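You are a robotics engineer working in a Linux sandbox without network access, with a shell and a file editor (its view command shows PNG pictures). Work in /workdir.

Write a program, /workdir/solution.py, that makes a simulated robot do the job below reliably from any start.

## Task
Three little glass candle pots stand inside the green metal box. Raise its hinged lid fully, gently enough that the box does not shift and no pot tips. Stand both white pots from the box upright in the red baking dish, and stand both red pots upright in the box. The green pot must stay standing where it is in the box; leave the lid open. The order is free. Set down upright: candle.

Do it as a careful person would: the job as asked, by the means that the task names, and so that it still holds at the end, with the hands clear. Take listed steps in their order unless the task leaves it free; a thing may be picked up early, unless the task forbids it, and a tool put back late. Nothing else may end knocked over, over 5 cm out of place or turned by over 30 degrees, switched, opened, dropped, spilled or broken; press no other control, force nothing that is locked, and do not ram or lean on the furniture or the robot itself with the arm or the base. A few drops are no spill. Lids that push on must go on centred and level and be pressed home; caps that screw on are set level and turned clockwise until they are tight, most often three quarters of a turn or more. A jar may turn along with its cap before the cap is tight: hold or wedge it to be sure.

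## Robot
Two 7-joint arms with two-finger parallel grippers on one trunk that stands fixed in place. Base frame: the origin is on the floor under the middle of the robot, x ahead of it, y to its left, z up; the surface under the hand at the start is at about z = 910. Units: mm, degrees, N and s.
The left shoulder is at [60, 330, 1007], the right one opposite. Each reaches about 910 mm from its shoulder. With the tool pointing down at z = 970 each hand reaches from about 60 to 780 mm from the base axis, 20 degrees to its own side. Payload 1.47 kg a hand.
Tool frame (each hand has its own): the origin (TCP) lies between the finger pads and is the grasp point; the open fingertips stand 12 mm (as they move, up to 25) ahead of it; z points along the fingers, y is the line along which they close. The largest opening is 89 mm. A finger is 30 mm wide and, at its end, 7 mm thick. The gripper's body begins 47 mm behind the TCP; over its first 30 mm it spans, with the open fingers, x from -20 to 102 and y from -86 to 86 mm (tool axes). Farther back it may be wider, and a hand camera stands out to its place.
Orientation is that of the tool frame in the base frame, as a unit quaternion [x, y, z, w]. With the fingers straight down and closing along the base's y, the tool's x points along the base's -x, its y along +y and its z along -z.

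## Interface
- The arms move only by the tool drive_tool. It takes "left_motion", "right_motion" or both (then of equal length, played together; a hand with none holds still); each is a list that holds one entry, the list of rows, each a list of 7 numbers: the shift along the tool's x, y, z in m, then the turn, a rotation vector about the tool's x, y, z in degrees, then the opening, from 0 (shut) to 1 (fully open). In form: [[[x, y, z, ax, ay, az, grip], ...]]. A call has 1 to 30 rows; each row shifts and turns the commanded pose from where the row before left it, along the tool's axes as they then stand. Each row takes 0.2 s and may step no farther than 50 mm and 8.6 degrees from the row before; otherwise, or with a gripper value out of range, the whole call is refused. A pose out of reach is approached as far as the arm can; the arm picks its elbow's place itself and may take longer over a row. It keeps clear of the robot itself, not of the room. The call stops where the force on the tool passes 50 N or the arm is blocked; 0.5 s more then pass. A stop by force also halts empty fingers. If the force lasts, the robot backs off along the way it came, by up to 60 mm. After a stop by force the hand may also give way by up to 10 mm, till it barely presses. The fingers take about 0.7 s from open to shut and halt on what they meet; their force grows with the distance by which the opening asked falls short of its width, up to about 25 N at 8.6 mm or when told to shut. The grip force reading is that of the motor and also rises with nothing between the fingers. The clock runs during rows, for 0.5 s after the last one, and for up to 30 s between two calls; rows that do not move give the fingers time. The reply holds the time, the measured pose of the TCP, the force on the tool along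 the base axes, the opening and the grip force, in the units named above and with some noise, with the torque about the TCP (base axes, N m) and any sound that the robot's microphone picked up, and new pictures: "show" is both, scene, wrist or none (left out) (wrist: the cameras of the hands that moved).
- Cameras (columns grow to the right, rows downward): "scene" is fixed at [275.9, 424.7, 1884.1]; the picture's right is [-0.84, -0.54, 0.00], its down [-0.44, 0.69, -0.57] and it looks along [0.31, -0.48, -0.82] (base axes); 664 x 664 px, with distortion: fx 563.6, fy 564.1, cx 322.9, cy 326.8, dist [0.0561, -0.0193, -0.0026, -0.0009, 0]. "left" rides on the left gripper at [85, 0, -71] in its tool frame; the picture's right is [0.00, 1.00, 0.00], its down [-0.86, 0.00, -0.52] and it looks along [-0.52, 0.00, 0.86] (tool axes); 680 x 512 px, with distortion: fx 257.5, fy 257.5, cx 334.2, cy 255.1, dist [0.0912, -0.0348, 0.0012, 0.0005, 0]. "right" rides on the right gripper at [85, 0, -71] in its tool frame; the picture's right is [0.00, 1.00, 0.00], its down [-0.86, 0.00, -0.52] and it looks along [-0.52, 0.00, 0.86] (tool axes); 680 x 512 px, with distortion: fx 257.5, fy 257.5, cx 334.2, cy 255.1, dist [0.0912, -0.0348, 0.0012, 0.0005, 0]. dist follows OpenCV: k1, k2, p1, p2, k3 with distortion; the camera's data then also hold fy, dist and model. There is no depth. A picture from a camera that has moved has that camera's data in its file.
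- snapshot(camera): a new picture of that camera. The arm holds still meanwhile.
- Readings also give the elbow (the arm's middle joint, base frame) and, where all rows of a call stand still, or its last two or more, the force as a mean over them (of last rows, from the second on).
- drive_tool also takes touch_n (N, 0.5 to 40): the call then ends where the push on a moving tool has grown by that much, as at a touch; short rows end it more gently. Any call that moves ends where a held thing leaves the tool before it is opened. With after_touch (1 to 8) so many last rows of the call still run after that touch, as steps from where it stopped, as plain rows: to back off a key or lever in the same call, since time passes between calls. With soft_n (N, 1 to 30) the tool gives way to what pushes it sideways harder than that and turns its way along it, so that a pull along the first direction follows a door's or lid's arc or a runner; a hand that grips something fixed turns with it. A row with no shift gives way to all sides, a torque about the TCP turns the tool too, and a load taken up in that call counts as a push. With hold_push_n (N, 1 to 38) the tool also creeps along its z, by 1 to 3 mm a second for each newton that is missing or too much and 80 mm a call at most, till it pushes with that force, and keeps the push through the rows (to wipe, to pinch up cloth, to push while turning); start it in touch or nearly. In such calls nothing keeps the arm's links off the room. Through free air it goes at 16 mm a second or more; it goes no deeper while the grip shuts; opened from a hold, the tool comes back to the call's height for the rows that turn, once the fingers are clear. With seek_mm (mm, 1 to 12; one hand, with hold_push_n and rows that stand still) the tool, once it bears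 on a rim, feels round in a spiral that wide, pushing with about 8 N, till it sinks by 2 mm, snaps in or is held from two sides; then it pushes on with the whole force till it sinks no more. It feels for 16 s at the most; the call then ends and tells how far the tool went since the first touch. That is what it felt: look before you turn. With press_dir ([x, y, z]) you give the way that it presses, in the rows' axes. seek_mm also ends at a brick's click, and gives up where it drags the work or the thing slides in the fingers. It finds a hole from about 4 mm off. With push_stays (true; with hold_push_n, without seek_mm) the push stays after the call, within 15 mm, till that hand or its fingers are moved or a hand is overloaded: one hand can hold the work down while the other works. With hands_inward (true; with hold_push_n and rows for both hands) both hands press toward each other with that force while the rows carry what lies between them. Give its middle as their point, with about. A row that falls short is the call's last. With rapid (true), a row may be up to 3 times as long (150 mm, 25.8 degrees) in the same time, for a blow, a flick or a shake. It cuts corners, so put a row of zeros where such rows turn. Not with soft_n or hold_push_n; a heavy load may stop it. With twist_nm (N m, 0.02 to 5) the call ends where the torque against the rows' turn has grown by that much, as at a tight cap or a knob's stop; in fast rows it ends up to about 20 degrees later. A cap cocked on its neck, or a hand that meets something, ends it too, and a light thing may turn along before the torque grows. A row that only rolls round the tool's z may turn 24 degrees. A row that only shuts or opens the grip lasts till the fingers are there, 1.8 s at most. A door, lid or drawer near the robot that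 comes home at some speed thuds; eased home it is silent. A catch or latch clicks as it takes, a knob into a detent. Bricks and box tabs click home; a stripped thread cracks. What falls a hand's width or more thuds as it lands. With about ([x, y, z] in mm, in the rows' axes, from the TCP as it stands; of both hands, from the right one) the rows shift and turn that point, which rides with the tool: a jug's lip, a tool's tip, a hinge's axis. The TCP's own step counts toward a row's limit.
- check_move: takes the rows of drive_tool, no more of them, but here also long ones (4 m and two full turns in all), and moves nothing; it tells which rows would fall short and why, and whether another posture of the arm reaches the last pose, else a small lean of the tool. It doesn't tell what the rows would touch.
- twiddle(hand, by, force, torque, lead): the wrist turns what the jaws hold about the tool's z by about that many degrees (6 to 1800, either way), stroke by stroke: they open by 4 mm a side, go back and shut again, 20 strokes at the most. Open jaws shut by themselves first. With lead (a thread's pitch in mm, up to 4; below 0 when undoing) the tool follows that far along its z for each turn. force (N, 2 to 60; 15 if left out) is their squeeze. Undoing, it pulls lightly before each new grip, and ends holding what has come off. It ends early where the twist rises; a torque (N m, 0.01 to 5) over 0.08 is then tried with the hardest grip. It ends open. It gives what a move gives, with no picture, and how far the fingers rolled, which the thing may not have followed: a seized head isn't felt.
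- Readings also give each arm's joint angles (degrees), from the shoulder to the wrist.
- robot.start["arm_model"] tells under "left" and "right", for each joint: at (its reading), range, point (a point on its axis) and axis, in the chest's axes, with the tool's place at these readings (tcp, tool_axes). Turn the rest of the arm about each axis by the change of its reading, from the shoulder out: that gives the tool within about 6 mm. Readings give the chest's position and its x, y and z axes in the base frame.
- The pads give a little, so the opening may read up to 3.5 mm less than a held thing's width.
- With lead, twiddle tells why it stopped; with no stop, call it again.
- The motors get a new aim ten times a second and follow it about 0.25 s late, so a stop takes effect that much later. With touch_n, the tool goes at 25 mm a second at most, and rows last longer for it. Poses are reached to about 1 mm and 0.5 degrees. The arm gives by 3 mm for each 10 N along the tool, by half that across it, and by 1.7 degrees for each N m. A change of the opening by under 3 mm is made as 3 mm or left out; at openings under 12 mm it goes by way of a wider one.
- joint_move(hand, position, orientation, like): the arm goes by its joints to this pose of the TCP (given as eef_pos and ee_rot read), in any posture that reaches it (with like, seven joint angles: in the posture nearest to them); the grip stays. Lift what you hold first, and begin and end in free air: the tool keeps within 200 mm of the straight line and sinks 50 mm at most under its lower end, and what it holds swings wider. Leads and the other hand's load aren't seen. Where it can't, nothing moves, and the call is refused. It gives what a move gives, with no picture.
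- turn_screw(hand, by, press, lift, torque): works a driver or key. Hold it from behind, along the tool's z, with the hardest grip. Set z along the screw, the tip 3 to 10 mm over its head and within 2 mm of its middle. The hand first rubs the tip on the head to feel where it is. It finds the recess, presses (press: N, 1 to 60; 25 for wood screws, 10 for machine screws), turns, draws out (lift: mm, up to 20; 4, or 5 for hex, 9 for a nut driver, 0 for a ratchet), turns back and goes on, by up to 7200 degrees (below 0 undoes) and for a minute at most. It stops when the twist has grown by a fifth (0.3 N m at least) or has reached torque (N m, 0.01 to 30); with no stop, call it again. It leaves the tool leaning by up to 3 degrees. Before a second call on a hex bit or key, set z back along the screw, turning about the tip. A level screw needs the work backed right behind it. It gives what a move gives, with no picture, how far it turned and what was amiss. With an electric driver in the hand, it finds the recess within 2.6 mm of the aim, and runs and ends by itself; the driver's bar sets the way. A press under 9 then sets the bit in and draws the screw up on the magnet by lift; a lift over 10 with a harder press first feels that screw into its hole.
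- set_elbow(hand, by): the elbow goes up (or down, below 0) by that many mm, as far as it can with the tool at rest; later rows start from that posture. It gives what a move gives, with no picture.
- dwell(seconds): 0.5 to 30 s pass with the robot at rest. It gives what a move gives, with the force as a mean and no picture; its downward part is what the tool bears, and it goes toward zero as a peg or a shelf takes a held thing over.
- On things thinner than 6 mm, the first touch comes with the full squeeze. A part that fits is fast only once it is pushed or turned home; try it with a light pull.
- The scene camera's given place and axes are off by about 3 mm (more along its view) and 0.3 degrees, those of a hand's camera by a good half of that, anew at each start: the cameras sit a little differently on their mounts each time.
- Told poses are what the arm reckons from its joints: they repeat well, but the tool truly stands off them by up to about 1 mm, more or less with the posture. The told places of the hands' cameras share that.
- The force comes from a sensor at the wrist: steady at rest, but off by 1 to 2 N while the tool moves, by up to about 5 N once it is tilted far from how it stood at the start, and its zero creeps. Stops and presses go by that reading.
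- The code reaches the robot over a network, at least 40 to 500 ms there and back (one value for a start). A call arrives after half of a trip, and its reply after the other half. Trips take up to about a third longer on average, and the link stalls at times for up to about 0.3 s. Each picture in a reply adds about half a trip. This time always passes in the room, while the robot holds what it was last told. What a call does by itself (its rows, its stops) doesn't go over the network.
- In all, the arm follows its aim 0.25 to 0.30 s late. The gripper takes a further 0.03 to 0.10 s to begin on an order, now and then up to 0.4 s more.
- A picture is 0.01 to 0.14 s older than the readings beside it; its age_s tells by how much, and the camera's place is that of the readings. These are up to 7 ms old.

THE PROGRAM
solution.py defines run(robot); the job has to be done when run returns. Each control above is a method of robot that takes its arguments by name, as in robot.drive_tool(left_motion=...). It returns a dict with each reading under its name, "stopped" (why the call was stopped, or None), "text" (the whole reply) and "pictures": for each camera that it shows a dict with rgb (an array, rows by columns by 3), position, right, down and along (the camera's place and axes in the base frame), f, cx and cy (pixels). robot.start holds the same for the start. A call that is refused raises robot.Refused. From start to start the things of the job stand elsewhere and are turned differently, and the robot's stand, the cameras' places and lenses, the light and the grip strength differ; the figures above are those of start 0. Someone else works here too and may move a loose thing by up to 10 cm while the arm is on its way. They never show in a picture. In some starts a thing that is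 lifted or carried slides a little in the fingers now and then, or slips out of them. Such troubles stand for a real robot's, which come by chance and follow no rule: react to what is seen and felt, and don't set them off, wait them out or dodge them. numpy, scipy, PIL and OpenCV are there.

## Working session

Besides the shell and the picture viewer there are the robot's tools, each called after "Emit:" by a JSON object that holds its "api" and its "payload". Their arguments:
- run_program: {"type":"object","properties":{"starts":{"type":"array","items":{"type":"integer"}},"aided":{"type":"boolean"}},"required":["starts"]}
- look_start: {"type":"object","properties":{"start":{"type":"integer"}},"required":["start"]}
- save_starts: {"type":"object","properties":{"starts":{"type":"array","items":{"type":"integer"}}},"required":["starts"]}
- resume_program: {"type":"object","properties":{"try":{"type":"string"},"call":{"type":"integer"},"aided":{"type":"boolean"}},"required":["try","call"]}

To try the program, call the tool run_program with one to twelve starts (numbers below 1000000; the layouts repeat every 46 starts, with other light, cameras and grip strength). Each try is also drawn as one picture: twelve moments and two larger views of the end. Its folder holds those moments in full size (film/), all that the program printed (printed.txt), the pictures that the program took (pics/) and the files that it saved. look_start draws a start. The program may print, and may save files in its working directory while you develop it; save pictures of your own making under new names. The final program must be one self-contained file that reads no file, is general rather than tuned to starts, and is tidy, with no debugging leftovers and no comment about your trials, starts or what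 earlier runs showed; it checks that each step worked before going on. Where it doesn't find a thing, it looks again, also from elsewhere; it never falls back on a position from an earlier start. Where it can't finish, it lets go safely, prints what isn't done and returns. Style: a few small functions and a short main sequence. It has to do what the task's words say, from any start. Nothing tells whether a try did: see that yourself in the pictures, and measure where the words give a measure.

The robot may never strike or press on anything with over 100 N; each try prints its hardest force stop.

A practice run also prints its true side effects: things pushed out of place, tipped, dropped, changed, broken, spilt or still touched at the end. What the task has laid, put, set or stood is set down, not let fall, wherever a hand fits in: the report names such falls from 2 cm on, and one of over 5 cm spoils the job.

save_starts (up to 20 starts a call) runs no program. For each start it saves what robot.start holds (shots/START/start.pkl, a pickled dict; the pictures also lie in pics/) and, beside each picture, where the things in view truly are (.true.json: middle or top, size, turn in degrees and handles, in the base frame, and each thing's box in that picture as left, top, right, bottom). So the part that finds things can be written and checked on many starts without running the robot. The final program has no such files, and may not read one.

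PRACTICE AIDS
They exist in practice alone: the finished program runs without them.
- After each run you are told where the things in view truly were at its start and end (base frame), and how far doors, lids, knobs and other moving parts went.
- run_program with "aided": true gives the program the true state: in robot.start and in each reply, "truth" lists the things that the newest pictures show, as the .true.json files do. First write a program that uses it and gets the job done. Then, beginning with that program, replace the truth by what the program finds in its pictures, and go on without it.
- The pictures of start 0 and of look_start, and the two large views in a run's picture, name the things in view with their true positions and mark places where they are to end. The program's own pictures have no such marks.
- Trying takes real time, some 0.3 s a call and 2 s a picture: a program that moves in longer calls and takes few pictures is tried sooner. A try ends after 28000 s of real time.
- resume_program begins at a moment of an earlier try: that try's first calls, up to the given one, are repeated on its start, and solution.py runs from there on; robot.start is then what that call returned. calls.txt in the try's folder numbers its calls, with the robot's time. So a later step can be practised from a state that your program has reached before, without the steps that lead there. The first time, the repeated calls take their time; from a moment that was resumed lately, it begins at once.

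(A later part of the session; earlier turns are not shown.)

```bash
cd /workdir && cat src/3_plan.py
```

```text
# ---------------------------------------------------------------- clearance and routes

def hand_points(gap):
    """Points on the hand in the tool's frame for arrays of openings, and the room that each needs."""
    half, tip = gap / 2, finger_reach(gap)
    knee = 86 - 0.36 * (WIDE - gap)
    finger = [(half + out, tip - back) for out, back in
              ((0, 0), (7, 0), (0, 13), (13, 12), (0, 26), (13, 24), (0, 38), (14, 34), (21, 44))]
    finger += [((half + 21 + knee) / 2, (tip - 94) / 2), (knee, -52), (knee - 5, -75)]
    points = [(x, s * y, z) for y, z in finger for x in np.linspace(-15, 15, 5) for s in (-1, 1)]
    room = [2.0] * len(points)
    body = list(product((-25, 25), (-50, -25, 0, 25, 50), (-47,)))
    body += product((-32, 32), (-52, -26, 0, 26, 52), (-68, -100, -130))
    body += product((-58,), (-28, 0, 28), (-80, -100, -120))
    body += [(x, y, z) for x, z in ((97, -66), (110, -88), (76, -77), (55, -100), (-45, -80)) for y in (-14, 14)]
    points += body
    room += [8.0] * len(body)
    return np.stack([np.stack(np.broadcast_arrays(*point, gap)[:3], -1) for point in points], -2), np.array(room)


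def off_block(offset, half, corner=0.0):
    """Signed distance from a block, or from a rectangle, with rounded corners."""
    over = np.abs(offset) - half + corner
    return np.linalg.norm(np.maximum(over, 0), axis=-1) + np.minimum(over.max(-1), 0) - corner


def off_tray(local, half, corner, rim, taper, wall):
    height = local[..., 2] - rim
    across = off_block(local[..., :2], half, corner) + wall / 2 - taper * np.minimum(height, 0)
    return np.hypot(np.maximum(np.abs(across) - wall / 2, 0), np.maximum(height, 0))


def off_lid(local, angle):
    offset = local - lid_point(angle, 0, 0)
    along, normal = lid_point(angle, 1, 0) - lid_point(angle, 0, 0), lid_point(angle, 0, 1) - lid_point(angle, 0, 0)
    inside = np.stack([offset @ along - 88, offset[..., 1], offset @ normal - 14], -1)
    return np.minimum(off_block(inside, (89, 124, 14)), off_block(inside - (0, 0, 22), (7, 57, 10)))


def off_pot(points, pot):
    offset = points - pot.foot
    height = offset @ pot.axis
    radius = np.linalg.norm(offset - height[..., None] * pot.axis, axis=-1)
    return off_block(np.stack([radius, height - 30], -1), (POT_TOP, 30))


def off_things(world, points):
    """Distance from the things on the counter and from the back wall, with its sill and blinds."""
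    local = to_frame(world.dish, points)
    ear = np.abs(local - (0, 0, DISH_RIM - 3)) - (DISH_HALF[0] + 12, 0, 0)
    distances = [off_tray(local, DISH_HALF, 30, DISH_RIM, 0.2, 12), off_block(ear, (13, 35, 3))]
    for proud, height in ((0, COUNTER), (20, 1128), (52, 1165)):
        distances.append(np.hypot(np.maximum(world.wall - proud - points[..., X], 0),
                                  np.maximum(height - points[..., Z], 0)))
    if world.lid is not None:
        local = to_frame(world.box, points)
        distances += [off_tray(local, BOX_HALF, 8, BOX_RIM, 0.12, 3), off_lid(local, world.lid)]
    return np.min(distances + [off_pot(points, pot) for pot in world.pots], 0)


def rate(arm, world, joints, poses, load=None):
    """Costs of paths (inf if they touch something or overtax the arm) and the joint angles at their ends.

    load holds points on a carried pot, from the TCP in the tool's axes."""
    trace, miss = arm.follow(joints, poses)
    axes = np.swapaxes(tool_axes(poses), -1, -2)
    local, needs = hand_points(poses[..., GAP])
    hand, links = local @ axes + poses[..., None, :3], arm.links(trace)
    floor = world.floor(poses[..., None, :3]) + 2
    room = np.minimum((np.minimum(off_things(world, hand), hand[..., 2] - floor) - needs).min(-1),
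                      np.minimum(off_things(world, links), links[..., 2] - COUNTER).min(-1) - 70)
    if load is not None:
        carried = load @ axes + poses[..., None, :3]
        carried[..., Z] = np.maximum(carried[..., Z], floor)
        room = np.minimum(room, off_things(world, carried).min(-1) - 3)
    rival = np.vstack([arm.other.links(arm.other.joints), arm.other.read("eef_pos")])
    own = np.concatenate([links, poses[..., None, :3]], -2)
    room = np.minimum(room, np.linalg.norm(own[..., None, :] - rival, axis=-1).min((-1, -2)) - 155).min(-1)

    slack = np.minimum(trace - arm.range[:, 0], arm.range[:, 1] - trace).min((-1, -2))
    bend, wrist = trace[..., 3].min(-1), np.abs(trace[..., 5]).min(-1)
    swing = np.abs(np.diff(trace, axis=-2, prepend=trace[..., :1, :])).max((-1, -2))
    fine = (room > -world.leeway) & (miss.max(-1) < 1) & (slack > 12) & (bend > 33) & (swing < 22)
    cost = (np.maximum(14 - room, 0) ** 2 / 20 + np.maximum(55 - bend, 0) / 8 + np.maximum(25 - wrist, 0) / 10
            + np.maximum(40 - slack, 0) / 10)
    return np.where(fine, cost, np.inf), trace[..., -1, :]


def route(arm, world, joints, start, end, load=None):
    """Key poses of the best free way from start to end and the joint angles there, or None."""
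    ways = []
    for nearer, level in product((np.inf, min(start[X], end[X]), world.box[0] - 50, world.box[0] - 170),
                                 (0, 1090, 1160)):
        bends = np.array([start, end])
        bends[:, X], bends[:, Z] = np.minimum(bends[:, X], nearer), np.maximum(bends[:, Z], level)
        ways.append([start, *bends, end])
    ways = np.array(ways)
    cost, ends = rate(arm, world, joints, in_steps(np.swapaxes(ways, 0, 1), 25), load)
    cost = cost + np.linalg.norm(np.diff(ways[..., :3], axis=1), axis=-1).sum(1) / 100
    best = cost.argmin()
    return (list(ways[best, 1:]), ends[best]) if np.isfinite(cost[best]) else None


def travel(arm, world, end, load=None):
    way = route(arm, world, arm.joints, arm.pose, end, load)
    if way is None:
        raise Setback(f"no free way for the {arm.name} hand")
    arm.move(*way[0], step=40 if load is None else 22)


def rate_from_post(arm, world, keys, step, load=None):
    """Costs of paths that the arm would begin in the posture it gets on coming from its post."""
    joints = arm.follow(arm.post_joints(), in_steps([arm.post, keys[0]], 70))[0][..., -1, :]
    return rate(arm, world, joints, in_steps([keys[0], *keys], step), load)[0]


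# ---------------------------------------------------------------- planning a pot's move

def grip_poses(arm, pot, grip):
    """The poses in which an arm may have a pot in a grip."""
    place, sense = pot.foot + (POT_HEIGHT - grip.depth) * pot.axis, np.sign(grip.tilt)
    bearing = arm.bearing(place)
    if pot.upright:
        turns, tilt, ahead = np.arange(-90, 91, 10), grip.tilt, grip.ahead - sense * grip.over
    else:
        heading = np.degrees(np.arctan2(sense * pot.axis[Y], sense * pot.axis[X])) + grip.twist
        turns, tilt = [(heading - bearing + 180) % 360 - 180], grip.tilt - sense * np.degrees(np.arccos(pot.axis[Z]))
        place, ahead = place + grip.over * UP, grip.ahead
    return np.array([[*(place + ahead * turn_about(UP, bearing + turn)[:, X]), bearing + turn, tilt, 0, grip.opening]
                     for turn in turns])


def descents(arm, pot, grip):
    """Ways to come down on a pot, each as three poses: hovering, just over the pot, at the grip."""
    poses = grip_poses(arm, pot, grip)
    return np.vstack([np.stack([moved(poses, (-short, 0, LIFT)), moved(poses, NEAR * UP), poses], 1)
                      for short in (0, 45)])


def pots_at(world, numbers, lying):
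    """The feet and the axes of resting pots, each given by its middle's x and y and, if it lies, its top's heading."""
    middles = numbers * (1, 1, 0)
    middles[:, Z] = world.floor(middles) + ((POT_FOOT + POT_TOP) / 2 if lying else POT_HEIGHT / 2)
    axes = turn_about(UP, numbers[:, 2]) @ (LYING if lying else UP)
    return middles - axes * POT_HEIGHT / 2, axes


def pot_points(pot):
    return pot.foot + np.vstack([circle(radius, 12) + height * UP for radius, height in
                                 ((POT_FOOT, 0), (22.5, 28), (POT_TOP, POT_HEIGHT))]) @ pot.turn.T


def load_of(pot, pose):
    """Points on a pot that is gripped in a pose, in the tool's frame, also as low as it would hang after sliding."""
    points = pot_points(pot)
    return (np.vstack([points, points[:12] - SAG * pot.axis]) - pose[:3]) @ tool_axes(pose)


def rank_descents(arm, world, spots, grip, load=None):
    """(cost, descent) for any of the spots, which are given as (cost, pot), best first."""
    ways = np.vstack([descents(arm, pot, grip) for _, pot in spots])
    cost = np.repeat([cost for cost, _ in spots], len(ways) // len(spots))
    cost = cost + [abs(low[HEADING] - arm.bearing(low)) / 45 + (low[X] - over[X]) / 60 for over, _, low in ways]
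    closing = moved(ways[:, 2], gap=RIM_GRIPS[0].opening)
    cost = cost + rate_from_post(arm, world, [*np.swapaxes(ways, 0, 1), closing], 20, load)
    return [(cost[i], ways[i]) for i in np.argsort(cost) if np.isfinite(cost[i])]


def free_spots(world, target):
    """(cost, pot) for those spots of a target where there is room for a pot."""
    place, spots, *lying = target
    frame, spots = world.dish if place == "dish" else world.box, np.array(spots, float)
    numbers = from_frame(frame, spots * (1, 1, 0)) + (frame[2] + sum(lying)) * UP
    pots = [Pot("", foot, axis) for foot, axis in zip(*pots_at(world, numbers, bool(lying)))]
    return [(cost, pot) for cost, pot in zip(spots[:, 2], pots)
            if world.place_of(pot.middle) == place and pot.middle[X] > world.wall - COUNTER_DEPTH + 55
            and off_things(world, pot_points(pot)).min() > (25 if place == "counter" else 9)]


def carries(arms, world, pot, targets):
    """For each of the targets that a pot can be taken to, the arguments of carry for the best way to do it."""
    rest = world.without(pot)
    takes = cache(lambda arm, grip: rank_descents(arm, rest, [(0, pot)], grip)[:3])
    for target in targets:
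        spots, options = free_spots(rest, target), []
        grips = STANDING_GRIPS if pot.upright else LAYING_GRIPS if target[2:] else RIGHTING_GRIPS
        for (rank, grip), arm in product(enumerate(np.roll(grips, -world.misses)), arms if spots else ()):
            if min([option[0] for option in options], default=np.inf) < 3.5 + rank / 2:
                break
            load = load_of(pot, grip_poses(arm, pot, grip)[0])
            puts = rank_descents(arm, rest, spots, grip, load)[:3] if takes(arm, grip) else []
            for take, put in sorted(product(takes(arm, grip), puts), key=lambda pair: pair[0][0] + pair[1][0]):
                way = route(arm, world, arm.post_joints(), arm.post, take[1][0])
                if way and route(arm, rest, way[1], take[1][0], put[1][0], load):
                    options.append((take[0] + put[0] + rank / 3, (arm, world, pot, grip, take[1], target)))
                    break
        if options:
            yield min(options, key=lambda option: option[0])[1]


def plan_carry(arms, world, pot):
    return next(carries(arms, world, pot, [GOAL[pot.colour]]), None)


def plan_draw(arms, world, pot):
    """The arguments of draw_out to get a standing pot away from what is close to it, or None."""
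    rest = world.without(pot)
    shift = max(circle(DRAW, 16), key=lambda shift: sum(off_things(rest, pot_points(pot) + part * shift).min()
                                                        for part in (0.3, 0.6, 1)))
    for grip, arm in product(np.roll(RIM_GRIPS, -world.misses), arms if pot.upright else ()):
        for _, descent in rank_descents(arm, rest, [(0, pot)], grip)[:3]:
            if (np.isfinite(rate_from_post(arm, rest, [descent[2], *moved(descent[::-1], shift)], 10))
                    and route(arm, world, arm.post_joints(), arm.post, descent[0])):
                return arm, world, pot, grip, descent, shift
    return None


# ---------------------------------------------------------------- planning the lid's raising

def finger_pose(box, arm, point, heading, pitch, roll, finger, edge=15.0, depth=0.0, gap=WIDE):
    """The pose with a point of the box on an edge of the inner (1) or outer (-1) finger, depth from its tip.

    The point, the heading and the roll are those for the left hand, and are mirrored for the right one."""
    pose = np.array([0, 0, 0, box[2] + arm.side * heading, 90 - pitch, arm.side * roll, gap])
    touch = [edge, finger * arm.side * gap / 2, finger_reach(gap) - depth]
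    pose[:3] = from_frame(box, np.multiply(point, (1, arm.side, 1))) - tool_axes(pose) @ touch
    return pose


def prier_path(box, arm, pitch):
    """Key poses to get round a front corner, to undo the catch and to prop the lid up.

    The outer finger bears on the side wall while the inner one rises under the end of the lip."""
    def straddle(point, finger, rise, lag, depth=0.0):
        roll = -np.arcsin(rise / WIDE / np.cos(np.radians(pitch)))
        heading = np.arctan(np.tan(roll) * np.sin(np.radians(pitch))) - np.arcsin(lag / np.sqrt(WIDE ** 2 - rise ** 2))
        return finger_pose(box, arm, point, np.degrees(heading), pitch, np.degrees(roll), finger, depth=depth)

    wall = np.array([16 - BOX_WALL[X], BOX_WALL[Y], BOX_WALL[Z]])
    come = [straddle(wall + off, -1, 0, 16) for off in ((-25, 7, 100), (-25, 7, 6), (-6, 6, 0))]
    pry = [straddle(wall, -1, rise, lag) for rise, lag in ((0, 16), (13, 16), (21, 12.5))]
    prop = [straddle(lid_point(angle, *LIP), 1, rise, lag, 9 - angle / 7)
            for angle, rise, lag in ((4.5, 14, 6), (6.5, 5, 1), (11, 4, 0), (15.5, 4, 0), (LID_PROPPED, 4, 0))]
    return come, pry, prop


def holder_path(box, arm, along, heading, pitch):
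    """Key poses to bring a fingertip down beside the box's side wall."""
    return [finger_pose(box, arm, (along, BOX_WALL[Y] + off, BOX_WALL[Z] + up), heading, pitch, -90, -1, -15)
            for off, up in ((30, 100), (7, 22), (4.5, 2))]


def lifter_path(box, arm, heading, first_pitch, last_pitch, last_angle):
    """Key poses to get a finger under the propped lid, to swing the lid up and to leave.

    The fingers close loosely round the lid's edge on the way, so the upper one holds it back when it tips over."""
    def at(angle, out, depth, gap, up=0.0):
        pitch = np.interp(angle, (LID_PROPPED, 45, 90), (first_pitch, max(first_pitch, 42), last_pitch))
        return finger_pose(box, arm, lid_point(angle, out, up, 100), heading, pitch, -90, -1, depth=depth, gap=gap)

    come = [at(LID_PROPPED, 168, depth, WIDE, -9) for depth in (-30, 25)]
    swing = [at(*key) for key in (
        (LID_PROPPED, 168, 25, WIDE), (27, 168, 24, WIDE), (34, 168, 23, WIDE), (41, 168, 22, WIDE), (48, 168, 22, 84),
        (54, 167, 22, 74), (60, 166, 23, 60), (66, 166, 27, 44), (72, 166, 29, 34), (78, 165, 28, 34),
        (84, 163, 26, 34), (90, 161, 24, 36), (95, 159, 22, 38), (100, 157, 20, 40)) if key[0] <= last_angle]
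    loose = moved(swing[-1], gap=70)
    return come, swing, [loose, moved(loose, -70 * tool_axes(loose)[:, 2])]


def best_path(arm, worlds, path, settings, cost):
    """(cost, setting) for the best path that the function path makes of the settings, or a next best after misses."""
    settings = list(product(*settings))
    keys = list(np.swapaxes([path(worlds[0].box, arm, *setting) for setting in settings], 0, 1))
    costs = np.mean([rate_from_post(arm, world, keys, 25) for world in worlds], 0) + [cost(*s) for s in settings]
    choice = np.argsort(costs)[worlds[0].misses // 2 % max(1, np.isfinite(costs).sum())]
    return costs[choice], settings[choice]


def plan_lid(arms, world):
    """(cost, arguments of raise_lid) for the best way to raise the lid."""
    def whole(path):
        return lambda *setting: sum(path(*setting), [])

    options, ajar, boxless = [], replace(world, lid=2.0), replace(world, lid=None)
    for prier in arms:
        pry = best_path(prier, [boxless], whole(prier_path), [(25, 30, 36, 42, 48)], lambda pitch: abs(pitch - 28) / 4)
        hold = best_path(prier.other, [ajar, boxless], holder_path, [(-58, -30), (-88, -72, -55, -35), (44, 52, 58, 62)],
                         lambda along, heading, pitch: (along + 58) / 20 + abs(heading + 55) / 40 + abs(pitch - 52) / 8)
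        for angle in (100, 95, 90):
            lift = best_path(prier.other, [boxless], whole(lifter_path), [(-6, -16, -26), (25, 34, 43), (34, 40, 46, 52), [angle]],
                             lambda heading, first, last, angle: -heading / 8 + first / 8 - last / 6 + 105 - angle)
            if np.isfinite(lift[0]):
                break
        options.append((pry[0] + hold[0] + lift[0], (prier, world, pry[1], hold[1], lift[1])))
    return min(options, key=lambda option: option[0])


def plan_shove(arms, world):
    """The arguments of shove_dish, if that would make room to raise the lid."""
    away = turn_about(UP, world.box[2])[:, Y] * np.sign(world.dish[Y] - world.box[Y])
    axes = turn_about(UP, world.dish[2])
    i = np.abs(away @ axes).argmax()
    outward = axes[:, i] * np.sign(away @ axes[:, i])
    if np.isinf(plan_lid(arms, replace(world, dish=world.dish + SHOVE * outward))[0]):
        return None
    inside = from_frame(world.dish, DISH_RIM * UP) + (DISH_HALF[i] - 50) * outward
    for arm in sorted(arms, key=lambda arm: -arm.side * inside[Y]):
        pose = np.r_[inside, arm.bearing(inside), 22, 0, 0]
        keys = [moved(pose, LIFT * UP), pose]
        if np.isfinite(rate_from_post(arm, world, keys, 20)):
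            return arm, world, keys + [moved(pose, (30 + SHOVE) * outward)]
    return None
```

```bash
cd /workdir && cat src/5_look.py src/6_steps.py
```

```text
# ---------------------------------------------------------------- looking

def add_pots(views, world, lying):
    """Add to the world those of its missing pots that the views, taken together, show standing or lying."""
    def evidence(pot):
        return sum(max(match - CHANCE[lying], 0) for _, match, other in sightings
                   if np.linalg.norm(other.middle - pot.middle) < 9 and other.axis @ pot.axis > 0.9)

    corners = (world.wall - COUNTER_DEPTH, -560), (world.wall - POT_FOOT, 600)
    for view in views:
        if lying not in view.sighted:
            view.sighted[lying] = sight_pots(view, world, *corners, lying, 12)
    sightings = [(view, match, pot) for view in views for match, pot in view.sighted[lying]]
    ranked = [(min(evidence(pot), 0.5) + match - np.linalg.norm(view.eye - pot.foot) / 1500, pot)
              for view, match, pot in sightings if evidence(pot) > 0.22]
    for _, pot in sorted(ranked, key=lambda entry: -entry[0]):
        if pot.colour in world.unseen and all(np.linalg.norm(pot.middle - other.middle) > 40 for other in world.pots):
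            world.unseen.remove(pot.colour)
            world.pots.append(pot)


def make_out(views, held):
    """The world with its standing pots as the views show it, or None without the box or the dish."""
    (box, box_share), (dish, dish_share) = find_box(views), find_dish(views)
    if min(box_share, dish_share) < 0.7:
        return None
    lid = 0.0 if box[3] < 10 else LID_OPEN if box[3] > 92 else box[3]
    world = World(box[:3], lid, dish, [], find_wall(views[:2]), ["red", "red"] + ["white", "white", "green"] * (lid > 0))
    for colour in held:
        world.unseen.remove(colour)
    add_pots(views, world, lying=False)
    return world


def survey(arms, known=()):
    """What is where, as seen from the posts, and from the lookouts too for as long as something is missing.

    Of the pots known before, it keeps only which ones were set down with care."""
    views, held = [View(arm) for arm in arms], [arm.colour for arm in arms if arm.holds_pot]
    world = make_out(views, held)
    for lookout, arm in product(LOOKOUTS, arms):
        if (world is None or world.unseen) and not arm.holds_pot:
            arm.drive(arm.mirrored(lookout), rest=2)
            views.append(View(arm))
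            arm.drive(arm.post, rest=2)
            world = make_out(views, held)
    if world is None:
        raise Setback("the box or the dish is nowhere to be seen")
    if world.unseen:
        add_pots(views, world, lying=True)
    for pot in world.pots:
        pot.set_down = any(old.set_down and np.linalg.norm(old.foot - pot.foot) < 20 for old in known)
    return world


def look_at_place(arm, world, place, point):
    """Correct where the box or the dish stands by a look from close by. Tells how far that shifts a point of it."""
    view, before = View(arm), getattr(world, place)
    if place == "box":
        after, share = fit_shape([view], [view.green], partial(box_parts, lid=world.lid), [before], (10, 10, 4), stay=1000)
    else:
        after, share = fit_shape([view], [view.red], dish_parts, [before], (10, 10, 4), sure=2, stay=1000)
    shift = from_frame(after, to_frame(before, point)) - point
    if share < 0.6 or np.linalg.norm(shift) > 12:
        raise Setback(f"the {place} is not where it was")
    setattr(world, place, after)
    return shift


def look_at_pot(arm, world, pot, reach):
    """The pot as it is seen from close by, within reach of where it was."""
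    corners = pot.middle[:2] - reach, pot.middle[:2] + reach
    for match, seen in sight_pots(View(arm, pot.middle), world, *corners, not pot.upright, 1):
        if match > 0.6 and seen.axis @ pot.axis > 0.94:
            return replace(seen, colour=pot.colour)
    raise Setback(f"the {pot.colour} pot is not where it was")


# ---------------------------------------------------------------- the steps

def go_home(arm, world):
    """Back to the post, and into the posture that the plans start from."""
    if np.allclose(arm.pose, arm.post):
        return
    way = route(arm, world, arm.joints, arm.pose, arm.post, arm.load if arm.holds_pot else None)
    if way is None or arm.drive(*way[0], rest=2):
        arm.drive(moved(arm.pose, (-30, 0, 70)), step=10, touch_n=10)
    if not np.allclose(arm.pose, arm.post) or np.abs(arm.joints - arm.post_joints()).max() > 15:
        arm.take_post()


def shove_dish(arm, world, keys):
    travel(arm, world, keys[0])
    try:
        arm.move(keys[1], step=6, touch_n=6, rest=2)
        arm.move(keys[2], step=3, touch_n=25)
    finally:
        arm.back_out(keys)


def feel_front(arm, box):
    """Creep ahead until the inner finger meets the box's front wall, then ease off it."""
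    free, ahead = arm.read("ft_force"), turn_about(UP, box[2])[:, X]
    for _ in range(12):
        arm.move(moved(arm.pose, ahead), rest=2)
        if (free - arm.read("ft_force")) @ ahead > 1.1:
            touched = arm.measured()[0] @ ahead
            arm.move(moved(arm.pose, -1.7 * ahead), rest=2)
            return touched
    raise Setback("the finger did not find the front of the box")


def press_sides(arms, box, free, push):
    """Step both hands toward that push on the box's side walls. Tells the weaker one's push."""
    def pushes():
        return (free - [arm.read("ft_force") for arm in arms]) @ axes

    axes = turn_about(UP, box[2])
    steps = 0.35 * ([(0, -arm.side * push, -push / 8) for arm in arms] - pushes())
    move_both(arms, [moved(arm.pose, axes @ np.clip(step, -3, 3)) for arm, step in zip(arms, steps)])
    return min(-arm.side * force[Y] for arm, force in zip(arms, pushes()))


def undo_catch(arms, box, pry):
    """Hold the box down between both hands, as the catch would lift it whole, and ease the lip up.

    Tells where the box stands, going by the touches."""
    lifter, (ahead, across, _) = arms[0], turn_about(UP, box[2]).T
    front = feel_front(lifter, box)
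    free = np.array([arm.read("ft_force") for arm in arms])
    if not any(press_sides(arms, box, free, 2.6) > 1.1 for _ in range(16)):
        raise Setback("the fingers did not find the sides of the box")
    touching = [arm.pose for arm in arms]
    box = box + ahead * (front - pry[0][:3] @ ahead) + across * ((lifter.measured()[0] - pry[0][:3]) @ across)
    try:
        for push in (6, 10, 14, 18, 22, 22):
            press_sides(arms, box, free, push)
        for before, after in zip(pry, pry[1:]):
            move_both(arms, [lifter.pose + after - before, arms[1].pose], rows=8)
    finally:
        move_both(arms, [touching[0] + pry[-1] - pry[0], touching[1]], rows=8)
    return box


def bears_lid(arm, keys, **options):
    """Move through the keys; tells whether the lid's weight came onto the finger."""
    arm.move(*keys, rest=2, **options)
    return 0.7 < arm.free[Z] - arm.read("ft_force")[Z] < 4.2


def raise_lid(prier, world, pry_setting, hold_setting, lift_setting):
    """One hand undoes the catch and props the lid while the other holds the box, and then swings the lid up."""
    lifter = prier.other
    travel(prier, world, np.array([world.box[X] - 85, world.box[Y], 1090, 0, 31, 0, WIDE]))
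    prier.move(prier.pose, rest=2)
    look_at_place(prier, world, "box", from_frame(world.box, BOX_RIM * UP))
    come, pry, _ = prier_path(world.box, prier, *pry_setting)
    ways = {lifter: holder_path(world.box, lifter, *hold_setting), prier: come}
    travel(prier, world, come[0])
    travel(lifter, world, ways[lifter][0])
    try:
        for arm in (prier, lifter):
            arm.home_in(ways[arm][0])
            arm.reach_in(ways[arm])
        world.box = undo_catch([prier, lifter], world.box, pry)
        come, pry, prop = prier_path(world.box, prier, *pry_setting)
        ways[prier] = come + pry + prop
        lifter.back_out(ways[lifter])
        if not bears_lid(prier, prop, step=4):
            raise Setback("the catch did not come undone")
        come, swing, leave = lifter_path(world.box, lifter, *lift_setting)
        travel(lifter, replace(world, lid=LID_PROPPED), come[0])
        ways[lifter] = come + swing
        lifter.home_in(come[0])
        lifter.reach_in(come)
        if not bears_lid(lifter, swing[:2], step=4):
            raise Setback("the second hand did not take the lid over")
        lifter.move(*swing[2:], step=7, rest=2)
    except Setback:
        for arm, way in ways.items():
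            arm.back_out(way, step=5)
        raise
    world.lid = LID_OPEN
    lifter.move(leave[0], step=4, rest=4)
    lifter.move(leave[1], step=15)


def rise(arm, descent):
    """Go back up a way down: with the pot if the fingers hold it, else with the fingers open."""
    for _ in range(2):
        gap = GRIP_SHUT if arm.holds_pot else arm.grip.opening
        if gap != arm.pose[GAP]:
            arm.drive(moved(arm.pose, gap=gap), step=6, rest=2)
        if not arm.back_out(moved(descent, gap=gap)):
            return


def close_on(arm, world, pot, grip, descent):
    """Come down on a pot and grip it, correcting the descent by a look from each pose on the way."""
    world.pots.remove(pot)
    arm.colour, arm.grip = pot.colour, grip
    for stage in range(2):
        arm.move(descent[stage], step=6, touch_n=5, rest=2)
        before, pot = pot, look_at_pot(arm, world, pot, 10)
        descent[:, :3] += pot.middle - before.middle
        descent[:, HEADING] += np.degrees(np.arcsin(np.cross(before.axis, pot.axis)[Z]))
        arm.aim = arm.measured()
        arm.move(descent[stage], rest=1)
    arm.move(descent[2], step=6, touch_n=5, rest=2)
    look_at_pot(arm, world, pot, 2)
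    arm.load = load_of(pot, arm.pose)
    arm.move(moved(arm.pose, gap=GRIP_SHUT), step=6, rest=3)
    if not arm.holds_pot:
        raise Setback(f"the fingers did not close on the {pot.colour} pot")


def draw_out(arm, world, pot, grip, descent, shift):
    """Take a pot in a tight spot by its rim, and stand it a little way off without lifting it far."""
    travel(arm, world, descent[0])
    try:
        close_on(arm, world, pot, grip, descent)
        start = arm.pose
        arm.drive(moved(start, 3 * UP), moved(start, shift + 3 * UP), moved(start, shift), step=3, touch_n=6)
        descent[:, :2] += arm.pose[:2] - start[:2]
        arm.move(moved(arm.pose, gap=grip.opening), step=6, rest=2)
    finally:
        rise(arm, descent)


def way_down(arm, world, wished):
    """The place and the descent to the best free spot for the held pot, in the wished target if that can be."""
    laying = arm.grip in LAYING_GRIPS
    for target in [wished, *ASIDE, *GOAL.values(), *LAID["white"], *LAID["red"]]:
        spots = free_spots(world, target) if bool(target[2:]) == laying else []
        for _, descent in rank_descents(arm, world, spots, arm.grip, arm.load)[:10] if spots else ():
            descent = moved(descent, gap=GRIP_SHUT)
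            if route(arm, world, arm.joints, arm.pose, descent[0], arm.load):
                return target[0], descent
    raise Setback(f"no free spot for the {arm.colour} pot")


def set_down(arm, world, target):
    """Carry the held pot over a free spot, lower it until it rests there, and let go."""
    place, descent = way_down(arm, world, target)
    travel(arm, world, descent[0], arm.load)
    try:
        for stage in range(2):
            arm.move(descent[stage], step=6, touch_n=5, rest=2)
            if place != "counter":
                descent = moved(descent, look_at_place(arm, world, place, descent[2, :3]))
        touched = arm.drive(descent[1], moved(descent[2], -25 * UP), step=2, touch_n=3)
        if not (arm.holds_pot and touched):
            raise Setback(f"the {arm.colour} pot did not come to rest")
        arm.move(moved(arm.pose, gap=arm.grip.opening), step=6, rest=2)
        world.pots.append(Pot(arm.colour, np.r_[arm.pose[:2], FLOOR[place]], set_down=True))
    finally:
        rise(arm, descent)


def carry(arm, world, pot, grip, descent, target):
    travel(arm, world, descent[0])
    try:
        close_on(arm, world, pot, grip, descent)
    finally:
        rise(arm, descent)
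    if not arm.holds_pot:
        raise Setback(f"the {pot.colour} pot slipped out of the fingers")
    set_down(arm, world, target)


# ---------------------------------------------------------------- the job

def due(world):
    return [pot for pot in world.pots if pot.colour in GOAL
            and not (pot.upright and pot.set_down and world.place_of(pot.foot) == GOAL[pot.colour][0])]


def hinders_lid(arms, world, pot):
    def cost(pots):
        return plan_lid(arms, replace(world, pots=pots))[0]

    return (off_lid(to_frame(world.box, pot_points(pot)), LID_OPEN).min() < 20
            or any(cost(others + [pot]) > cost(others) + 4 for others in ([], world.without(pot).pots)))


def is_handy(arms, world, pot):
    """Whether a pot leaves room to raise the lid, and can be taken straight to its goal once there is room."""
    if world.lid < LID_OPEN and hinders_lid(arms, world, pot):
        return False
    later = replace(world, lid=LID_OPEN).without(*due(world))
    return plan_carry(arms, later, pot) is not None


def plan_aside(arms, world, pot):
    """The arguments of carry to stand a pot where it is handy, or else to lay it where it can be stood up, or None."""
    rest = world.without(pot)
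    for plan in carries(arms, world, pot, ASIDE + LAID[pot.colour] * (not pot.upright)):
        spot = replace(free_spots(rest, plan[-1])[0][1], colour=pot.colour)
        if is_handy(arms, rest, spot) if spot.upright else any(carries(arms, rest, spot, ASIDE)):
            return plan
    return None


def next_step(arms, world, taken):
    """The function and the arguments of the step to take now, after the steps taken. Without one, no arguments."""
    for arm in arms:
        if arm.holds_pot:
            return set_down, (arm, world, GOAL[arm.colour])
    shut, bare = world.lid == 0, replace(world, pots=[])
    if shut and np.isinf(plan_lid(arms, bare)[0]):
        return shove_dish, plan_shove(arms, bare) if taken.count(shove_dish) < 2 else None
    choices = [(carry, plan_carry)] * (not shut) + [(carry, plan_aside), (draw_out, plan_draw)]
    handy = cache(partial(is_handy, arms, world))
    for colour, leeway, (step, planner) in product(("white", "red"), (0, 1.9, 4), choices):
        for pot in sorted((pot for pot in due(world) if pot.colour == colour), key=lambda pot: -pot.foot[X]):
            plan = (planner is plan_carry or not handy(pot)) and planner(arms, replace(world, leeway=leeway), pot)
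            if plan:
                return step, plan
    cost, plan = plan_lid(arms, world) if shut else (np.inf, None)
    return raise_lid, plan if np.isfinite(cost) else None


def left_to_do(arms, world):
    return (["the lid is not fully open"] * (world.lid < LID_OPEN)
            + [f"a {pot.colour} pot does not stand in the {GOAL[pot.colour][0]}" for pot in due(world)]
            + [f"a {colour} pot is nowhere to be seen" for colour in world.unseen]
            + [f"a {arm.colour} pot is still in the {arm.name} hand" for arm in arms if arm.holds_pot])


def work(arms):
    """Take the steps that are due. Tells what is left."""
    world, taken = survey(arms), []
    while left_to_do(arms, world) and len(taken) < ROUNDS + 4 * any(arm.holds_pot for arm in arms):
        step, arguments = next_step(arms, world, taken)
        if arguments is None:
            break
        taken.append(step)
        try:
            step(*arguments)
            misses = 0
        except Setback as setback:
            print(setback)
            misses = world.misses + 1
        arm, world = arguments[:2]
        go_home(arm.other, world)
        go_home(arm, world)
        world = replace(survey(arms, world.pots), misses=misses)
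    return left_to_do(arms, world)


def run(robot):
    readings = dict(robot.start)
    arms = [Arm(robot, name, readings) for name in SIDE]
    arms[0].other, arms[1].other = arms[1], arms[0]
    try:
        for arm in arms:
            arm.take_post()
        left = work(arms)
    except Setback as setback:
        left = [str(setback)]
    print("Not done: " + "; ".join(left) if left else "Done.")
```

```bash
cd /workdir && cat src/4_vision.py; cat dev/log_hook.py dev/resume_hook.py dev/scene_hook.py dev/scene1.py
```

```text
# ---------------------------------------------------------------- pictures

def hand_parts(gap):
    """What the hand shows of itself to its camera, as convex parts in the tool's frame."""
    half, tip = gap / 2, finger_reach(gap)
    finger = (((half, tip + 1), (half + 9, tip + 1), (half, tip - 40), (half + 17, tip - 40)),
              ((half + 3, tip - 34), (half + 18, tip - 32), (12, -60), (84, -58)))
    parts = [[(x, side * y, z) for x in (-16, 16) for y, z in part] for side in (-1, 1) for part in finger]
    return [np.array(part) for part in parts + [list(product((-20, 26), (-60, 60), (-60, -47)))]]


class View:
    """The picture that a hand's camera takes now, without its distortion, as maps of colours and edges."""

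    def __init__(self, arm, between_fingers=None):
        """between_fingers is a point close by that is looked at, and that the hand is known not to hide."""
        picture = arm.robot.snapshot(camera=arm.name)["pictures"][arm.name]
        self.axes = np.array([picture["right"], picture["down"], picture["along"]], float)
        self.eye, self.shape, self.sighted = np.array(picture["position"], float), picture["rgb"].shape[:2], {}
        self.lens = np.array([[picture["f"], 0, picture["cx"]], [0, picture["fy"], picture["cy"]], [0, 0, 1]])
        lookup = cv2.initUndistortRectifyMap(self.lens, np.array(picture["dist"]), None, self.lens,
                                             self.shape[::-1], cv2.CV_32FC1)
        rgb = cv2.remap(cv2.GaussianBlur(np.float32(picture["rgb"]), (0, 0), 0.6), *lookup, cv2.INTER_LINEAR)
        (place, axes), low = arm.measured(), rgb.min(-1)
        self.clear = cv2.erode(cv2.remap(1 + 0 * low, *lookup, cv2.INTER_NEAREST), np.ones((7, 7)))
        if between_fingers is None:
            self.clear *= 1 - self.paint([part @ axes.T + place for part in hand_parts(arm.read("finger_gap"))])

        self.rgb = rgb * 200 / np.median(rgb[low > np.percentile(low, 80)], axis=0)
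        red, green, blue = np.moveaxis(self.rgb, -1, 0)
        self.low = self.rgb.min(-1)
        self.red = np.clip((red - green - 1.5 * np.maximum(green - blue, 0)) / (red + 25) / 0.5, 0, 1)
        self.green = np.clip((green - np.maximum(red, blue) - 2) / (green + 15) / 0.3, 0, 1)

        blur = 0.8 if between_fingers is None else 250 / np.linalg.norm(self.eye - between_fingers)
        layers = np.log(self.rgb + 15)
        layers = np.dstack([layers, CREAM * cv2.GaussianBlur(layers @ np.float32([0.5, 0.5, -1]), (0, 0), 0.8)])
        down, across = np.gradient(blur * cv2.GaussianBlur(layers, (0, 0), blur), axis=(0, 1))
        slope = (across + 1j * down) ** 2       # at twice its angle, so that a step up and a step down are alike
        slope = slope.sum(-1) / (np.abs(slope).sum(-1) + 0.016 ** 2)
        self.edges = np.float32(np.dstack([slope.real, slope.imag, 1 + 0 * low]) * self.clear[..., None])
        if arm.holds_pot:
            self.clear *= 1 - self.paint([np.vstack([circle(34, 12) + back * UP for back in (-32, 40)]) @ axes.T + place])

    def project(self, points):
        local = (points - self.eye) @ self.axes.T
        return local @ self.lens[:2].T / np.maximum(local[..., 2:], 1)

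    def sample(self, image, points):
        """The image's values where a table of points is seen, 0 outside it."""
        return cv2.remap(np.float32(image), np.float32(self.project(points)), None, cv2.INTER_LINEAR)

    def paint(self, parts):
        """The share of each pixel that is covered by convex parts, each given by points on it."""
        mask = np.zeros(self.shape, np.uint8)
        for points in parts:
            corners = np.int32(16 * np.clip(self.project(points), -3000, 3000))
            cv2.fillConvexPoly(mask, cv2.convexHull(corners), 255, cv2.LINE_AA, 4)
        return mask * np.float32(1 / 255)


def grid(xs, ys, z):
    return np.stack(np.broadcast_arrays(xs[:, None], ys, z), -1)


def rounded(half, corner, z):
    arc = circle(corner, 16) @ turn_about(UP, 11.25)
    return arc + np.sign(arc) * (half[X] - corner, half[Y] - corner, 0) + z * UP


def box_parts(x, y, yaw, lid):
    tray = np.vstack([rounded((76.5, 117), 8, COUNTER), rounded((83.5, 124), 8, BOX_RIM)])
    edge = np.vstack([rounded((83.5, 124), 8, 0), rounded((82, 122.5), 9, 22), rounded((78, 118.5), 9, LID_TOP)])
    return [from_frame((x, y, yaw), part) for part in (tray, lid_point(lid, HINGE_X - edge[:, X], edge[:, Z], edge[:, Y]))]


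def dish_parts(x, y, yaw):
    parts = rounded(DISH_HALF, 30, DISH_RIM), rounded((150, 34), 3, DISH_RIM), np.vstack(
        [rounded(DISH_HALF, 30, DISH_RIM), rounded((112, 72), 25, COUNTER)])
    return [from_frame((x, y, yaw), part) for part in parts]


def fit_shape(views, maps, parts, guesses, steps, sure=None, stay=0.0):
    """The numbers for which the parts best cover a colour, and the share of them that shows it.

    Only the first sure parts lose by covering something else. Each step from the first guess costs stay pixels."""
    gains = [(2 * image - 1) * view.clear for view, image in zip(views, maps)]
    gains = [(np.maximum(gain, 0), np.maximum(-gain, 0)) for gain in gains]

    def tally(numbers):
        shape, totals = parts(*numbers), np.zeros(2)
        for view, (good, bad) in zip(views, gains):
            mask = view.paint(shape)
            totals += np.vdot(mask, good), np.vdot(view.paint(shape[:sure]) if sure else mask, bad)
        return totals

    def loss(numbers):
        return tally(numbers) @ (-1, 1) + stay * np.linalg.norm(np.subtract(numbers, guesses[0]) / steps)

    best = np.array(min(guesses, key=loss), float)
    for scale in (1, 0.2):
        simplex = best + scale * np.vstack([0 * best, np.diag(steps)])
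        best = minimize(loss, best, method="Nelder-Mead", options=dict(initial_simplex=simplex, xatol=0.3, fatol=np.inf)).x
    good, bad = tally(best)
    return best, good / (good + bad + 300)


def find_wall(views):
    """The back wall's x, from the counter's front edge, where the dark floor ends."""
    x = np.arange(220.0, 620.0, 2.0)
    strips = [view.sample(view.low * view.clear, grid(x, view.eye[Y] + np.arange(-350, 350, 5), COUNTER)) for view in views]
    level = np.percentile(np.hstack(strips), 80, axis=1)
    return x[np.cumsum(level - 0.55 * np.median(level[x > 520])).argmin()] + COUNTER_DEPTH


def find_box(views):
    guesses = list(product(range(450, 850, 60), range(-300, 350, 60), [0], (0, LID_OPEN)))
    return fit_shape(views, [view.green for view in views], box_parts, guesses, (30, 30, 8, 5))


def find_dish(views):
    guesses = list(product(range(400, 850, 60), range(-460, 460, 60), (0, 60, 120)))
    return fit_shape(views, [view.red for view in views], dish_parts, guesses, (30, 30, 25), sure=2)


def pot_mantle(view, feet, axes):
    """For arrays of pots: points on the mantle as a function of the height and of the angle from the camera's side,
    the angle up to which the camera sees the mantle, and the camera's height along the axis."""
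    level = np.sum((view.eye - feet) * axes, -1, keepdims=True)
    front = view.eye - feet - level * axes
    away = np.linalg.norm(front, axis=-1, keepdims=True)
    front, side = front / away, np.cross(axes, front / away)

    def radius(height):
        return POT_FOOT + (POT_TOP - POT_FOOT) * height / POT_HEIGHT

    def points(height, angle, inset=0.0):
        height, angle = (part[..., None] for part in np.broadcast_arrays(height, angle))
        return (feet[:, None] + height * axes[:, None]
                + (radius(height) - inset) * (np.cos(angle) * front[:, None] + np.sin(angle) * side[:, None]))

    return points, np.arccos(np.clip(radius(level) / away, -1, 1)), level


def edge_match(view, lines):
    """For arrays of lines: how much of their length in the picture runs along edges, and how much of it counts."""
    pixels = np.float32(view.project(lines))
    piece = np.diff(pixels, axis=1) @ np.complex64([1, 1j]) + 1e-6
    edge = cv2.remap(view.edges, (pixels[:, 1:] + pixels[:, :-1]) / 2, None, cv2.INTER_LINEAR)
    along = -(edge[..., :2] @ np.complex64([1, -1j]) * piece ** 2).real / np.abs(piece)
    return np.stack([along, np.abs(piece) * (0.4 + 0.6 * edge[..., 2])]).sum(-1)


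def outline_match(view, feet, axes):
    """How well a view's edges follow the outlines of pots, for arrays of them: 1 at best, about 0 by chance."""
    points, seen, level = pot_mantle(view, feet, axes)
    arc, heights = np.linspace(-1, 1, 25), np.linspace(0, POT_HEIGHT, 7)
    top = arc * np.where(level > POT_HEIGHT, np.pi, seen)
    rim, wax = (edge_match(view, points(POT_HEIGHT, top, inset)) for inset in (0, POT_TOP - POT_WAX))
    wax = np.where(level[:, 0] > POT_HEIGHT, wax, rim)
    total = np.where(rim[0] > wax[0], rim + 0.25 * wax, wax + 0.25 * rim)
    total += 0.4 * edge_match(view, points(0.0, arc[::2] * np.where(level < 0, np.pi, seen)))
    for side in (-1, 1):
        total += 0.7 * (seen[:, 0] > 0) * edge_match(view, points(heights, side * seen))
    return total[0] / total[1]


def colour_of(view, world, foot, axis):
    """The colour of the pot with this outline, or None if what is seen there does not look like a pot."""
    points, seen, level = pot_mantle(view, foot[None], axis[None])

    def shade(angle, *bands):
        arcs = [points(height, np.linspace(-1, 1, 24) * angle, inset) for height, inset in bands]
        return np.median(view.sample(view.rgb, np.hstack(arcs))[0], 0) + 3

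    glass = shade(0.7 * seen, (30, 0), (42, 0))
    if axis[Z] < 0.9:
        return "red" if glass[0] > 2 * glass[1] else "white" if glass.min() > max(60, glass.max() / 2) else None
    wax = shade(np.pi, (POT_HEIGHT, 8), (POT_HEIGHT, 15))
    red, green, _ = shade(np.pi, (POT_HEIGHT, 1.4)) / wax
    if wax.min() < max(15, 0.65 * wax.max()):
        return None
    if red < min(0.65, green - 0.04):
        return "green"
    if world.place_of(foot) == "dish":
        return "white" if green > 0.7 else "red"
    return "red" if red > green + 0.07 or glass[0] > 1.35 * glass[1] else "white"


def sight_pots(view, world, low, high, lying, count):
    """(match, pot) for the best few outlines of pots that have their middles between the corners low and high."""
    def match(numbers):
        return np.concatenate([outline_match(view, *pots_at(world, part, lying))
                               for part in np.array_split(numbers, len(numbers) // 5000 + 1)])

    step = np.clip(np.linalg.norm(view.eye - [*np.add(low, high) / 2, COUNTER]) / 110, 1.5, 4 + lying)
    spots = grid(*(np.arange(a, b + step, step) for a, b in zip(low, high)), 0.0)
    spots = spots[view.sample(view.clear, spots + (COUNTER + 45) * UP) > 0]
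    numbers = np.vstack([spots + heading * UP for heading in (range(0, 360, 15) if lying else [0])])
    nudges = np.array(list(product((-1, 0, 1), (-1, 0, 1), (-2, 0, 2) if lying else [0])))
    scores, found = match(numbers) if len(numbers) else np.zeros(1), []
    while len(found) < count and scores.max() > 0.3:
        best = numbers[scores.argmax()]
        scores[np.linalg.norm((numbers - best)[:, :2], axis=1) < 25] = 0
        for size in (2, 2, 1, 1, 0.5, 0.5):
            best = (best + size * nudges)[match(best + size * nudges).argmax()]
        (foot,), (axis,) = pots_at(world, best[None], lying)
        found.append((match(best[None])[0], Pot(colour_of(view, world, foot, axis), foot, axis)))
    return found


# ======== development logging
import pickle as _pk, re as _re, time as _time
np.set_printoptions(precision=1, suppress=True, linewidth=200)
import builtins as _bi
_LOG=open('log.txt','w')
def print(*a):
    _bi.print(*a,file=_LOG,flush=True)
class _Logged:
    def __init__(s, robot):
        s._r = robot; s.start = robot.start; s.Refused = robot.Refused; s.n = 0; s.truth = robot.start.get('truth'); s.last = dict(robot.start); s.k=0
    def __getattr__(s, name):
        f = getattr(s._r, name)
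        def call(**kw):
            import sys
            r = f(**kw); s.k+=1
            s.last.update(r); s.truth = r.get('truth', s.truth)
            fr = sys._getframe(1); names=[]
            while fr and fr.f_code.co_name not in ('run',): names.append(fr.f_code.co_name); fr=fr.f_back
            tag='/'.join(n for n in names[::-1] if n not in ('drive','move','call','work','<listcomp>','<genexpr>'))
            if name in ('drive_tool','joint_move'):
                h = kw.get('hand') or ('left' if 'left_motion' in kw else 'right')
                extra = {k: v for k, v in r.items() if not _re.match(r'(left|right)(_| joints allow)|chest|truth|pictures|text|time|stopped', k)}
                lid = [(t['now'], t['pivot'][:2]) for t in (s.truth or []) if t['name']=='cash box lid'] if 'lid' in tag else ''
                print(f"#{s.k} {r['time']:.0f}s {tag} {h[0]} {np.array(r[h+'_eef_pos'])} F{r[h+'_ft_force']} g{r[h+'_finger_gap']}/{r[h+'_gripper_force']:.0f} q{np.array(r[h+'_joint angles']).round().astype(int)}", (r['stopped'] or '')[:70], extra or '', lid, f"R{r['right_eef_pos']} F{r['right_ft_force']}" if 'left_motion' in kw and 'right_motion' in kw else '')
            for c, p in (r.get('pictures') or {}).items():
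                s.n += 1
                _pk.dump(dict(cam=c, pic={k:v for k,v in p.items() if k!='rgb'}, png=cv2.imencode('.png',p['rgb'])[1], truth=r.get('truth'), tag=tag, call=s.k,
                              readings={k: v for k, v in s.last.items() if k not in ('pictures','truth','text','arm_model')}), open(f'look{s.n:03d}.pkl', 'wb'))
            return r
        return call
_run = run
_next = next_step
def next_step(arms, world, taken):
    t=_time.process_time()
    L=[l for l in open('log.txt').read().splitlines() if not l.startswith(('#','WORLD','SEEN'))][-8:]
    if len(L)==8 and len(set(L[1::2]))==1 and not L[-1].startswith('STEP'): print('LOOP'); raise SystemExit
    print('WORLD box', world.box, 'lid', world.lid, 'dish', world.dish, 'wall', world.wall, [(p.colour, p.foot.round(1).tolist(), '' if p.upright else p.axis.round(2)) for p in world.pots], world.unseen)
    step, a = _next(arms, world, taken)
    if a: print('STEP', step.__name__, a[0].name, *[f'{x.colour}{x.foot.round()}' if isinstance(x, Pot) else (x.tilt,x.depth,x.twist) if isinstance(x,Grip) else (x[2][3:5] if x.ndim>1 else x).round() if isinstance(x,np.ndarray) else x[-1][:3].round() if isinstance(x,list) else (x[0] if len(x[1])>1 else (x[0],)+x[1][0][:2]+x[2:]) if isinstance(x,tuple) and isinstance(x[0],str) else x for x in a[2:]], f'{_time.process_time()-t:.0f}s')
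    return step, a
_lap=look_at_pot; _sp=sight_pots
def look_at_pot(arm, world, pot, reach):
    global sight_pots
    def sp(*a):
        r=_sp(*a); print('SEEN',[(round(float(m),2),p.colour,(p.middle-pot.middle).round(1)[:2],round(float(p.axis@pot.axis),2)) for m,p in r]); return r
    sight_pots=sp
    try: return _lap(arm,world,pot,reach)
    finally: sight_pots=_sp
def run(robot):
    try: _run(_Logged(robot))
    except SystemExit: pass
    except Exception:
        import traceback; print(traceback.format_exc()); _bi.print('CRASH')
    print('END'); import collections; _bi.print(dict(collections.Counter(l[:90] for l in open('log.txt').read().splitlines() if not l.startswith(('#','WORLD','STEP','END','SEEN')))))
_run2=run
def run(robot):
    import pickle
    robot.start['arm_model']=pickle.load(open(f'/workdir/shots/{START}/start.pkl','rb'))['arm_model']; _run2(robot)


# ======== practice only: stage toppled pots once the lid is open
def _stage(arms, world):
    rng = np.random.default_rng(int(abs(world.box[0]*7+world.dish[1]*3)//20)+SEED)
    for colour, place, topple in FATES(rng):
        for _ in range(12):
            pots=[p for p in world.pots if p.colour==colour and p.upright and not p.set_down]
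            pot=pots[rng.integers(len(pots))]
            spot = (rng.uniform(-200,80), rng.uniform(-60,300)) if place=='counter' else (rng.uniform(-25,25), rng.choice([-1,1])*rng.uniform(62,80)) if place=='box' else (rng.uniform(-60,60), rng.uniform(-20,20))
            target=(place,[(*spot,0)])
            plan=next(carries(arms,world,pot,[target]),None)
            if plan: break
        else: continue
        arm,_,pot,grip,descent,_=plan
        try:
            travel(arm, world, descent[0])
            try: close_on(arm, world, pot, grip, descent)
            finally: rise(arm, descent)
            if not topple: set_down(arm, world, target)
            else:
                _,d=way_down(arm,world,target); travel(arm,world,d[0],arm.load)
                p=moved(d[2],(40 if place=='counter' else 62)*UP); arm.move(p,step=8)
                p=p.copy(); p[TILT]+=rng.choice([-1,1])*rng.uniform(30,40) if place=='counter' else rng.uniform(25,35); arm.drive(p,step=20,touch_n=6)
                arm.drive(moved(arm.pose,gap=80),rest=4); arm.drive(moved(arm.pose,(-20,0,50)))
                world.pots.append(Pot(colour,np.r_[d[2,:2],FLOOR[place]],set_down=True))
        except Setback as s: print('STAGE',s)
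        go_home(arm,world)
    for arm in arms:
        _dataset(arm)
def _dataset(arm):
    View(arm)
    for l in LOOKOUTS: arm.drive(arm.mirrored(l),rest=2); View(arm)
    arm.drive(arm.post,rest=2)
_next2=next_step; _staged=[]
def next_step(arms, world, taken):
    if world.lid==LID_OPEN and not _staged:
        _staged.append(1); _stage(arms,world); print('STAGED',arms[0].robot.k)
        if STOP: raise SystemExit
        world=survey(arms)
    return _next2(arms,world,taken)
SEED=0; STOP=True
def FATES(rng):
    return [('white','counter',rng.random()<0.4),('white',rng.choice(['box','dish','dish']),True),('red',rng.choice(['counter','counter','box']),True)]
```

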